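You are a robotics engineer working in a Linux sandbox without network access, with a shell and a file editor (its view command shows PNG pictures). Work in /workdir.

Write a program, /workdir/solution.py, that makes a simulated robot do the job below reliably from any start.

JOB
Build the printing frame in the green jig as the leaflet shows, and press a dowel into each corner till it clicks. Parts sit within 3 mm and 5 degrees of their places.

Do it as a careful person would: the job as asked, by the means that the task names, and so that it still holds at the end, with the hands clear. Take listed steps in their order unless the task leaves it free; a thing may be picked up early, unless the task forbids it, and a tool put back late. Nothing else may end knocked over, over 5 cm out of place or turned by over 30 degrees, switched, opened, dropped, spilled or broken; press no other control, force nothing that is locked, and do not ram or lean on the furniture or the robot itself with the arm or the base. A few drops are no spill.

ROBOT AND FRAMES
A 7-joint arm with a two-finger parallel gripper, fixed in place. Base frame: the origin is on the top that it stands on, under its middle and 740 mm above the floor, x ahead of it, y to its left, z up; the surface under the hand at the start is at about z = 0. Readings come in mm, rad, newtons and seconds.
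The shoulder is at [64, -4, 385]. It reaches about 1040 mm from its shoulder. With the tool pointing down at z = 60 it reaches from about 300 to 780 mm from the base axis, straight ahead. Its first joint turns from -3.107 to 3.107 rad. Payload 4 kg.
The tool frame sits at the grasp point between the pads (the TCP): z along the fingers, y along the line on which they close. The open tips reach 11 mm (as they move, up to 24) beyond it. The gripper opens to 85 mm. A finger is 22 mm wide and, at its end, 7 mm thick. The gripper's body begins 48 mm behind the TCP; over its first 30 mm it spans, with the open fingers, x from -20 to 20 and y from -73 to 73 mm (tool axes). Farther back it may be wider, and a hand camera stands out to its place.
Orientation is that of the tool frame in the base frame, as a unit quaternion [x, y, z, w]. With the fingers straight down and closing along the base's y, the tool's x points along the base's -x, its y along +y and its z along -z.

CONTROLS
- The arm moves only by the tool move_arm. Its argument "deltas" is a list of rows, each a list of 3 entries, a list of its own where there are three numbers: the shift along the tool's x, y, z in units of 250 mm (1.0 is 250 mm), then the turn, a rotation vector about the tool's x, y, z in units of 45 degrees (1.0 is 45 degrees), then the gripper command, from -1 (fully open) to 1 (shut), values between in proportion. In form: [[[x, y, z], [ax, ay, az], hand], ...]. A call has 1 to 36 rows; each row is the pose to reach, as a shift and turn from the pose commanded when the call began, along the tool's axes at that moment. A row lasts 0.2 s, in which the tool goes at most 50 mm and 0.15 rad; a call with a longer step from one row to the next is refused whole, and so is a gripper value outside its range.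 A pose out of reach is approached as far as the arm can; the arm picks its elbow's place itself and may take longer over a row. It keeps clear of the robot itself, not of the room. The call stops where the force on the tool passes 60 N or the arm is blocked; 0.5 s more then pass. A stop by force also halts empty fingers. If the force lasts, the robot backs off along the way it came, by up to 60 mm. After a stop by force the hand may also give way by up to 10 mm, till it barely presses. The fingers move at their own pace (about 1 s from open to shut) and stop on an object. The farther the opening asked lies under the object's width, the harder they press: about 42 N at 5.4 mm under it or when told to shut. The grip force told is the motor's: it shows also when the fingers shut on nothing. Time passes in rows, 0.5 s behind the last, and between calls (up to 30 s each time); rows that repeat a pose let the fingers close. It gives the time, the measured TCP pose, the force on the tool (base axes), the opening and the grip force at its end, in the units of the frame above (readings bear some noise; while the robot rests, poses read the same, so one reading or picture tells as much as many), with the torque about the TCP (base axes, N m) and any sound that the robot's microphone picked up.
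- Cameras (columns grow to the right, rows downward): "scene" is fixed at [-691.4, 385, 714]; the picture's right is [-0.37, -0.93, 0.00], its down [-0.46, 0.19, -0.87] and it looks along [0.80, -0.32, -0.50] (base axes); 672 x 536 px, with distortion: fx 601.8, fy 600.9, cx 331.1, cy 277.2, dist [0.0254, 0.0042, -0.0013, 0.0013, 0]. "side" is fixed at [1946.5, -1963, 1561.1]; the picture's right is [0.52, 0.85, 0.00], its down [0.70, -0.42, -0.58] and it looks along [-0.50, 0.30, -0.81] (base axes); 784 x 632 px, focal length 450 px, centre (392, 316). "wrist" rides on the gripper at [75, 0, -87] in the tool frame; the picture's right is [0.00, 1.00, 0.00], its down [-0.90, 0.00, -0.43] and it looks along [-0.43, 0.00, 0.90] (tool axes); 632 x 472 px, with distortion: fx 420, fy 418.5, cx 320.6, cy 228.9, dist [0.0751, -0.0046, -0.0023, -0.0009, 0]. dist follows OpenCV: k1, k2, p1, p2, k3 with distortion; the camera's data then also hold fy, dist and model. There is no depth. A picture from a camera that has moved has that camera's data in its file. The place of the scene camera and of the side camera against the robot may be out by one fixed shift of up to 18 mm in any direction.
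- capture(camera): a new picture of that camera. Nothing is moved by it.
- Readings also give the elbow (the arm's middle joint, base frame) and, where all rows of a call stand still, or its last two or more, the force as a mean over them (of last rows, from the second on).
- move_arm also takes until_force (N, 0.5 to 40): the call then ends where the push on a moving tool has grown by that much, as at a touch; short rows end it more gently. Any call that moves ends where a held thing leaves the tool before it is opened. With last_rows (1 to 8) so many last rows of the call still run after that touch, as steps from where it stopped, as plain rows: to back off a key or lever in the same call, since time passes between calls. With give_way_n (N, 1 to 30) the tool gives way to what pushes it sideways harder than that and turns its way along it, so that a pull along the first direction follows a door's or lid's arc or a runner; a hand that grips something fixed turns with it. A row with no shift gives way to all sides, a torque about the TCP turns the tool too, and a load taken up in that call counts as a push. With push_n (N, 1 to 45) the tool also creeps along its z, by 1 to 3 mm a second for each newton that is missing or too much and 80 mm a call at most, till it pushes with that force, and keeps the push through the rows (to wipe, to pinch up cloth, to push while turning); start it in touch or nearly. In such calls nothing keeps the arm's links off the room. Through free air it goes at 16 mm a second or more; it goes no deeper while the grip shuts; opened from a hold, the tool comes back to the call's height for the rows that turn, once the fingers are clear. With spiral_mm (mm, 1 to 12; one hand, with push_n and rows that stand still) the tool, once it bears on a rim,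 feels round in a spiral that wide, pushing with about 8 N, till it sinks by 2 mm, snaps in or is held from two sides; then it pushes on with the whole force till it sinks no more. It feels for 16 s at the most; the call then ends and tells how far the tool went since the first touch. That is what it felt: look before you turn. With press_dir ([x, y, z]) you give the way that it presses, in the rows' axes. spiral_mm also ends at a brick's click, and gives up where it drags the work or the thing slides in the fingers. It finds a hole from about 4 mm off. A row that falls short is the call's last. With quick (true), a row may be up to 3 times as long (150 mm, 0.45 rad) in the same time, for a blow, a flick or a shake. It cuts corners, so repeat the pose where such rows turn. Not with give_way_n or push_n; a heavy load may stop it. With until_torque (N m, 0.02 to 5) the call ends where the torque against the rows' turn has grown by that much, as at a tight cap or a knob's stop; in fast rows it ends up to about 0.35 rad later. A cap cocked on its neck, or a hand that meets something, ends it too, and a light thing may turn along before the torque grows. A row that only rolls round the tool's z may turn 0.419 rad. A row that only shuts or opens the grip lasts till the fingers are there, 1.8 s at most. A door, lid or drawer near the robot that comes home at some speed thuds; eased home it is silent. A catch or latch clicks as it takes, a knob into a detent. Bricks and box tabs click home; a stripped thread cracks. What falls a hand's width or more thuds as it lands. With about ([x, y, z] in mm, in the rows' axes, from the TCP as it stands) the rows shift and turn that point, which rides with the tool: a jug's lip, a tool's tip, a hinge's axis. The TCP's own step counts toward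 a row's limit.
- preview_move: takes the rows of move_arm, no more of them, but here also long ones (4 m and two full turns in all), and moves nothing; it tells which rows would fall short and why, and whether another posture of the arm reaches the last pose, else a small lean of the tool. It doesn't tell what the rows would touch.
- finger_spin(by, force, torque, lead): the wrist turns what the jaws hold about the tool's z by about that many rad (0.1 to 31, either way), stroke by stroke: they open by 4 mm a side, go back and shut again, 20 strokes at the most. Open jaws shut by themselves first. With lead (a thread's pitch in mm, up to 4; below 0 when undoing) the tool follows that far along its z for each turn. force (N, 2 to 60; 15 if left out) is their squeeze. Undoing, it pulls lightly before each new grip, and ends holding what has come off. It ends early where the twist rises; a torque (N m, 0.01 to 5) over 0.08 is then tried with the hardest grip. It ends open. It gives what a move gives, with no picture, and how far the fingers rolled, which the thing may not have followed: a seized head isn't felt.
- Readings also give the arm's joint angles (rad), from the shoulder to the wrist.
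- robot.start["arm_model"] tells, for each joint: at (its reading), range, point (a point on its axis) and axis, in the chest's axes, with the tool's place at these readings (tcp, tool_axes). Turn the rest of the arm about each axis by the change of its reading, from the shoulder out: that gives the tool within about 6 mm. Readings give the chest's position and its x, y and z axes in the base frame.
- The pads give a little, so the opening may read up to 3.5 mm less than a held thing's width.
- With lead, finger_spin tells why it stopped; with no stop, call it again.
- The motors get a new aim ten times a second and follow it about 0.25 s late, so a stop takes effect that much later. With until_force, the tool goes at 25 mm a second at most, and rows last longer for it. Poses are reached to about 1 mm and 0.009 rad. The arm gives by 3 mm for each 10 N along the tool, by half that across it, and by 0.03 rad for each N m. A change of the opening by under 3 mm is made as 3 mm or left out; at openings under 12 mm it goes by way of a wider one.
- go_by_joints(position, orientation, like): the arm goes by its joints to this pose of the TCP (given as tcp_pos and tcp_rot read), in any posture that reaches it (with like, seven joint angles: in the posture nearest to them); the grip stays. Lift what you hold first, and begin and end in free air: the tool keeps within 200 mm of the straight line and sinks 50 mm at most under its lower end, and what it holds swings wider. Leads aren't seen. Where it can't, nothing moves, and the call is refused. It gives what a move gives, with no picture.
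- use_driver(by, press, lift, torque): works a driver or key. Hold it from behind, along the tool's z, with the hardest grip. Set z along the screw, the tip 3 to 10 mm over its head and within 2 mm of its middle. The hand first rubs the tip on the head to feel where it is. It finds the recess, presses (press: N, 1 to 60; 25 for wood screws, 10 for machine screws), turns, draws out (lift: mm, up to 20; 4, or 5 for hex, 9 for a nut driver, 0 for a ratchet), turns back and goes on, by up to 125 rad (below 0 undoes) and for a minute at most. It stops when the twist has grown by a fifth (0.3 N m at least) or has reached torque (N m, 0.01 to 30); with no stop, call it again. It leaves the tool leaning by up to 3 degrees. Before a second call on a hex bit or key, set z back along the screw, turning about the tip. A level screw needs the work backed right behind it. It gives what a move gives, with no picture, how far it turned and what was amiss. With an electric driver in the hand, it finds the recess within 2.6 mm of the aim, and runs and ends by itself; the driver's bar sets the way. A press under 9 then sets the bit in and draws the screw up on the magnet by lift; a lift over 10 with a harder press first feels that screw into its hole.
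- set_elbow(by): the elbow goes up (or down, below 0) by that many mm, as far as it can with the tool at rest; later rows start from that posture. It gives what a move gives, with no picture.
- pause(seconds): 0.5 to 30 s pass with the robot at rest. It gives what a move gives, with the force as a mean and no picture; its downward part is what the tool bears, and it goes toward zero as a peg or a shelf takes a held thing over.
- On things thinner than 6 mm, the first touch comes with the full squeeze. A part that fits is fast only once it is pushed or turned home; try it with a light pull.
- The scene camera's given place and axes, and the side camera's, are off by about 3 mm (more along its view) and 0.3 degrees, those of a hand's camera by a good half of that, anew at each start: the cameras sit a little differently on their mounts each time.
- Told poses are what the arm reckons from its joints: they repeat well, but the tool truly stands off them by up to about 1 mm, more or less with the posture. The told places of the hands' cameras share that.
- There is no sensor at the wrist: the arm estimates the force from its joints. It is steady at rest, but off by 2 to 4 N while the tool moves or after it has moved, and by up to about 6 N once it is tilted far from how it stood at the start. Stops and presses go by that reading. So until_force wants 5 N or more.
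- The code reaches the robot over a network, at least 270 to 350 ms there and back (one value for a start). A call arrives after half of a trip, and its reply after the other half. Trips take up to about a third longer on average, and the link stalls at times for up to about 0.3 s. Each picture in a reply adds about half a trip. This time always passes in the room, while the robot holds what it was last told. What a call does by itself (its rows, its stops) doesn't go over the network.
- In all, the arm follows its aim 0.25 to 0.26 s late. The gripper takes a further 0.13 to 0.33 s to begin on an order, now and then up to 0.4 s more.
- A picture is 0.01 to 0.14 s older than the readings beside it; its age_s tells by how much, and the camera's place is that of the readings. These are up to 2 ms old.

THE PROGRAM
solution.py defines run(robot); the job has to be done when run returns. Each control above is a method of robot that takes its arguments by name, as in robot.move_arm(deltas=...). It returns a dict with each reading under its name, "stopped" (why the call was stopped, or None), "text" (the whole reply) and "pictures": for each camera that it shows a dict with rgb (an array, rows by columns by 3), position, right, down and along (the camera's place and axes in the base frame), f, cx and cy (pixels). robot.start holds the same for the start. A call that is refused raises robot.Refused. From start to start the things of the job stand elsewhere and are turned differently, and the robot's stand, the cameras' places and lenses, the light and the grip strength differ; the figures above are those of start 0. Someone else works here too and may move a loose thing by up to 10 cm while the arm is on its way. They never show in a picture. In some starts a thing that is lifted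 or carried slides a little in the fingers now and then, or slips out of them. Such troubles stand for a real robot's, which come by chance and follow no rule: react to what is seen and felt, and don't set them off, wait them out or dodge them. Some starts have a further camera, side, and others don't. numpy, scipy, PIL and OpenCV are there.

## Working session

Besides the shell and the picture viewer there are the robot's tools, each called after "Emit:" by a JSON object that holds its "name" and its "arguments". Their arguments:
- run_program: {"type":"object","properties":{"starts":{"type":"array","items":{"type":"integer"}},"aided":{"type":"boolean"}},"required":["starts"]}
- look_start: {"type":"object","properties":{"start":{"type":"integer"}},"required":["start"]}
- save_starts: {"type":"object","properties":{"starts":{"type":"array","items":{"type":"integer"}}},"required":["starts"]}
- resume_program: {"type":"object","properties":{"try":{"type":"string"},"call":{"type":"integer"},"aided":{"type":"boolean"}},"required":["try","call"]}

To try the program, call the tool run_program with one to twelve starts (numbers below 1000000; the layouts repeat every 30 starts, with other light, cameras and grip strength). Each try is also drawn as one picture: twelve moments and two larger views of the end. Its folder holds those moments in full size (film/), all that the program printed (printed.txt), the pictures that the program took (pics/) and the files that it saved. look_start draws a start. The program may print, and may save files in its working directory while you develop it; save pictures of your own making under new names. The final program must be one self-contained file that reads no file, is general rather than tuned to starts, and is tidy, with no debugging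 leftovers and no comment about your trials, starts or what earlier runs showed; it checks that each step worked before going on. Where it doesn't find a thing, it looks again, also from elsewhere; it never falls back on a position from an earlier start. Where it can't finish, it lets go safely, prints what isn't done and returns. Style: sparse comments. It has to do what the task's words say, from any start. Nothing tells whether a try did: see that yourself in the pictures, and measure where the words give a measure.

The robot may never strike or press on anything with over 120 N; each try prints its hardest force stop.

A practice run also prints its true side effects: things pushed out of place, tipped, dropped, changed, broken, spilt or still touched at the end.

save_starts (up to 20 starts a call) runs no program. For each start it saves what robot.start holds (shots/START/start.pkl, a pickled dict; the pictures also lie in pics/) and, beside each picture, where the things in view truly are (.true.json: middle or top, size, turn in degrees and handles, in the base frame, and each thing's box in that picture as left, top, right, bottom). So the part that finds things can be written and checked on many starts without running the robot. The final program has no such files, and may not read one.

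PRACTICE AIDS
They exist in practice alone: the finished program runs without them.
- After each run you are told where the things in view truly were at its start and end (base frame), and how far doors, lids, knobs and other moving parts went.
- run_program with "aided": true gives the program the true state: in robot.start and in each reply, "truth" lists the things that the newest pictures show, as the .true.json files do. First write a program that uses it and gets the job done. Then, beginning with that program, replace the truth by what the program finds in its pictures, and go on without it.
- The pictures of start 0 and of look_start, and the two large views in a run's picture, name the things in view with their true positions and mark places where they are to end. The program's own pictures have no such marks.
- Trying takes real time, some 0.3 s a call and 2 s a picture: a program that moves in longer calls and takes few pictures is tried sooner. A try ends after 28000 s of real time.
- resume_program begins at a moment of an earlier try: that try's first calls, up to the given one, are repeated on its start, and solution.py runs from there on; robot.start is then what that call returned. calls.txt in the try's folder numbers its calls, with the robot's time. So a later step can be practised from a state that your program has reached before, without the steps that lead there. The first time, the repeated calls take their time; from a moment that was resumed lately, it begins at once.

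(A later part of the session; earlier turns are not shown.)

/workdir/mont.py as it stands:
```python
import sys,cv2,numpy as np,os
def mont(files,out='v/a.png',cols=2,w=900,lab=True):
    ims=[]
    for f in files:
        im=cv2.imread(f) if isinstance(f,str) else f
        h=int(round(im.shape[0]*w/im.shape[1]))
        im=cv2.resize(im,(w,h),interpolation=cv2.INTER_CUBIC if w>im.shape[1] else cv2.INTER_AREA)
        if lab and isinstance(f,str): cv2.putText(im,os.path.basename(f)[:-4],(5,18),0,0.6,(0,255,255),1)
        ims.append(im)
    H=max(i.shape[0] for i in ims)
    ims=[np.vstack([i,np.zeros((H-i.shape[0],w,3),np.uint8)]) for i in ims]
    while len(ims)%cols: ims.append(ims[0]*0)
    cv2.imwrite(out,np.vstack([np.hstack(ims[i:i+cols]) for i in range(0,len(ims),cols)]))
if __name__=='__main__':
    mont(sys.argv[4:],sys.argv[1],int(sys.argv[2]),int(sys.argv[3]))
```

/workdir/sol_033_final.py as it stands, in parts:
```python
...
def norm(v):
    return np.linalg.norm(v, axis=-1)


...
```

```bash
cd /workdir; cmp solution.py sol_033_final.py && cmp solution.py runs/033_start467711/solution.py && echo "same file as run 033"; python3 chk.py | grep -v "pattern\|np.log"; grep -c "Not done\|Stopped" runs/033_*/printed.txt | tr '\n' ' '; echo
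cat > /tmp/m.py <<'EOF'
import numpy as np
R={
468622:((375,290,0),[(375,377,0),(239,291,-90),(375,205,0),(511,290,90)],[(512,205),(239,205),(510,376),(239,377)]),
146729:((369,250,-86),[(283,245,94),(379,115,4),(455,256,-86),(360,386,-176)],[(464,120),(293,109),(274,380),(446,392)]),
612206:((382,260,-91),[(468,259,-91),(380,124,-1),(296,262,89),(383,397,179)],[(297,398),(466,123),(294,126),(470,395)]),
772434:((506,-95,-45),[(445,-157,-45),(602,-192,45),(566,-35,135),(409,0,-135)],[(348,-61),(470,61),(662,-131),(541,-253)]),
592754:((325,290,0),[(325,377,0),(189,291,90),(325,205,0),(461,291,90)],[(189,377),(461,377),(461,205),(189,205)]),
798057:((384,112,79),[(299,128,79),(359,-21,-10),(468,97,-101),(409,246,170)],[(493,231),(324,261),(274,-6),(444,-37)]),
509680:((325,178,-82),[(240,166,98),(344,43,-172),(410,189,98),(306,312,7)],[(392,324),(221,301),(429,54),(258,32)]),
48759:((435,-25,-45),[(373,-86,-45),(530,-121,45),(495,36,-45),(338,71,-135)],[(399,132),(469,-182),(591,-60),(277,10)]),
359385:((435,-25,-45),[(374,-86,-45),(531,-121,45),(496,36,-45),(339,71,-135)],[(592,-60),(278,10),(400,132),(470,-182)]),
916369:((298,214,-86),[(212,208,94),(289,350,-176),(384,219,94),(306,79,4)],[(375,355),(220,73),(392,84),(203,344)]),
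655757:((379,223,-89),[(292,221,91),(381,87,1),(465,225,-89),(376,359,-179)],[(295,85),(467,89),(462,361),(290,357)]),
467711:((304,241,-93),[(218,245,87),(298,105,177),(390,237,87),(310,377,-3)],[(212,109),(396,373),(383,101),(224,381)])}
for s,(j,B,D) in R.items():
    a=np.radians(j[2]); M=np.array([[np.cos(a),np.sin(a)],[-np.sin(a),np.cos(a)]]); loc=lambda p:M@(np.array(p[:2])-j[:2])
    eb=[np.linalg.norm(np.abs(loc(b))-((0,86),(136,0))[i%2]) for i,b in enumerate(B)]
    ea=[abs((b[2]-j[2]-90*(i%2)+90)%180-90) for i,b in enumerate(B)]
    ed=[np.linalg.norm(np.abs(loc(d))-(136,86)) for d in D]
    print(s,'bars %.1f mm %d deg, dowels %.1f mm, corners %d'%(max(eb),max(ea),max(ed),len({tuple(np.sign(loc(d))) for d in D})))
EOF
python3 /tmp/m.py; python3 mont.py v/a.png 4 400 $(for d in runs/033_*; do ls $d/pics/*_wrist.png | sort -t/ -k4 -n | tail -1; done)
```

```text
same file as run 033
2393 lines
unused top ['run']
unread attrs []
undefined []
runs/033_start146729/printed.txt:0 runs/033_start359385/printed.txt:0 runs/033_start467711/printed.txt:0 runs/033_start468622/printed.txt:0 runs/033_start48759/printed.txt:0 runs/033_start509680/printed.txt:0 runs/033_start592754/printed.txt:0 runs/033_start612206/printed.txt:0 runs/033_start655757/printed.txt:0 runs/033_start772434/printed.txt:0 runs/033_start798057/printed.txt:0 runs/033_start916369/printed.txt:0 
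468622 bars 1.0 mm 0 deg, dowels 1.4 mm, corners 4
146729 bars 1.0 mm 0 deg, dowels 0.8 mm, corners 4
612206 bars 1.7 mm 0 deg, dowels 1.5 mm, corners 4
772434 bars 1.4 mm 0 deg, dowels 1.7 mm, corners 4
592754 bars 1.0 mm 0 deg, dowels 1.0 mm, corners 4
798057 bars 1.5 mm 1 deg, dowels 2.3 mm, corners 4
509680 bars 1.0 mm 1 deg, dowels 1.3 mm, corners 4
48759 bars 1.2 mm 0 deg, dowels 1.4 mm, corners 4
359385 bars 0.3 mm 0 deg, dowels 0.4 mm, corners 4
916369 bars 1.6 mm 0 deg, dowels 1.8 mm, corners 4
655757 bars 1.1 mm 0 deg, dowels 0.8 mm, corners 4
467711 bars 1.1 mm 0 deg, dowels 1.3 mm, corners 4
```

View /workdir/v/a.png

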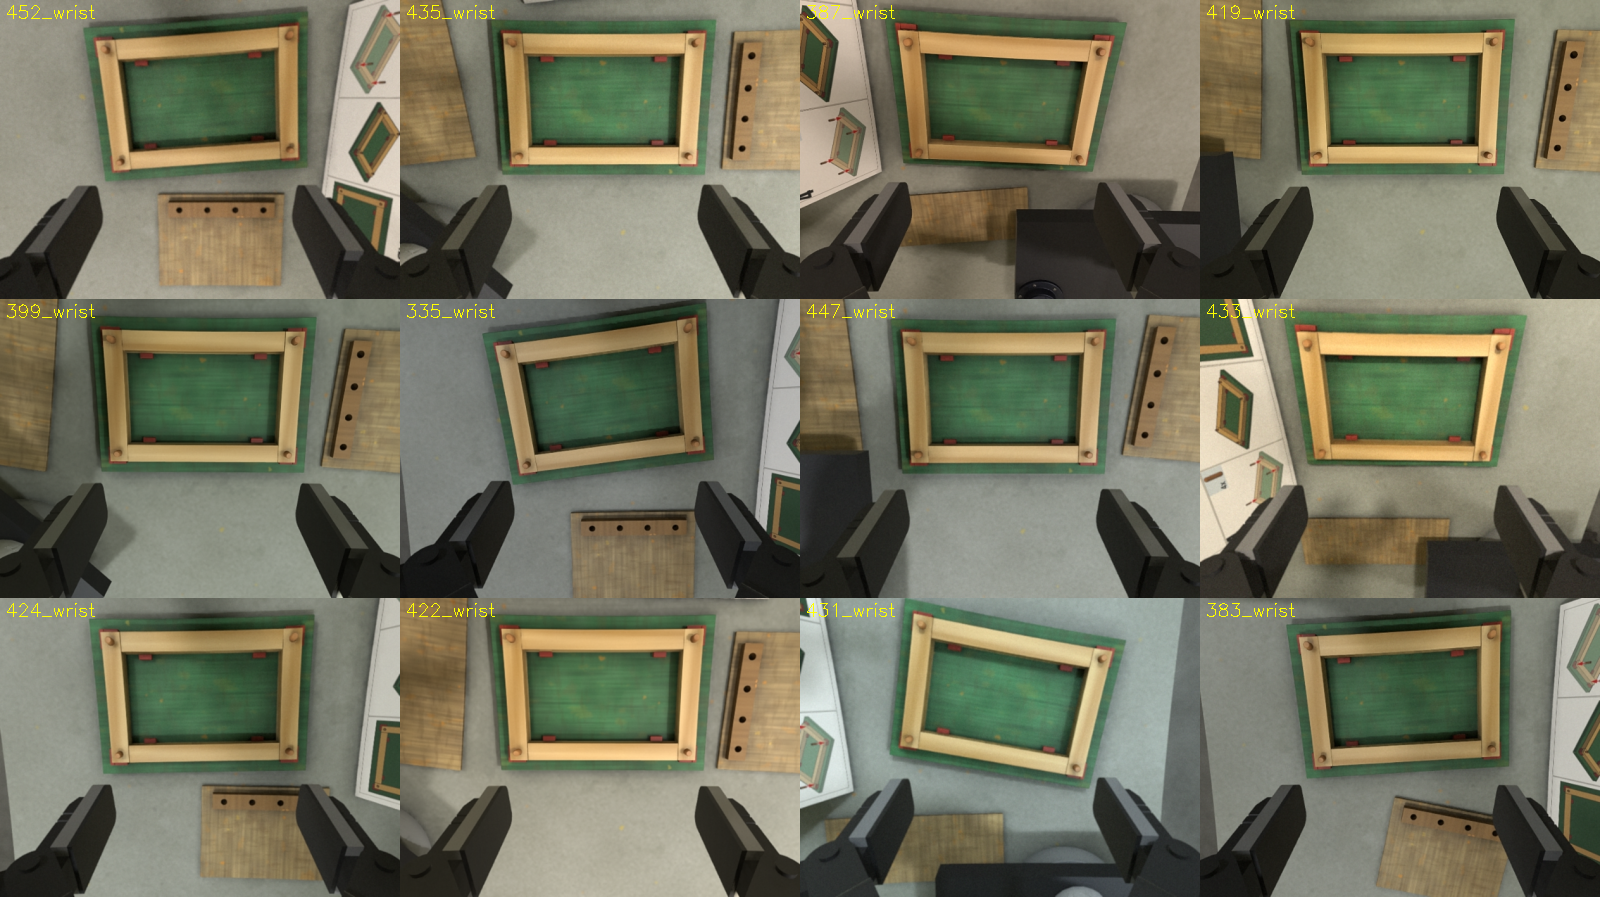

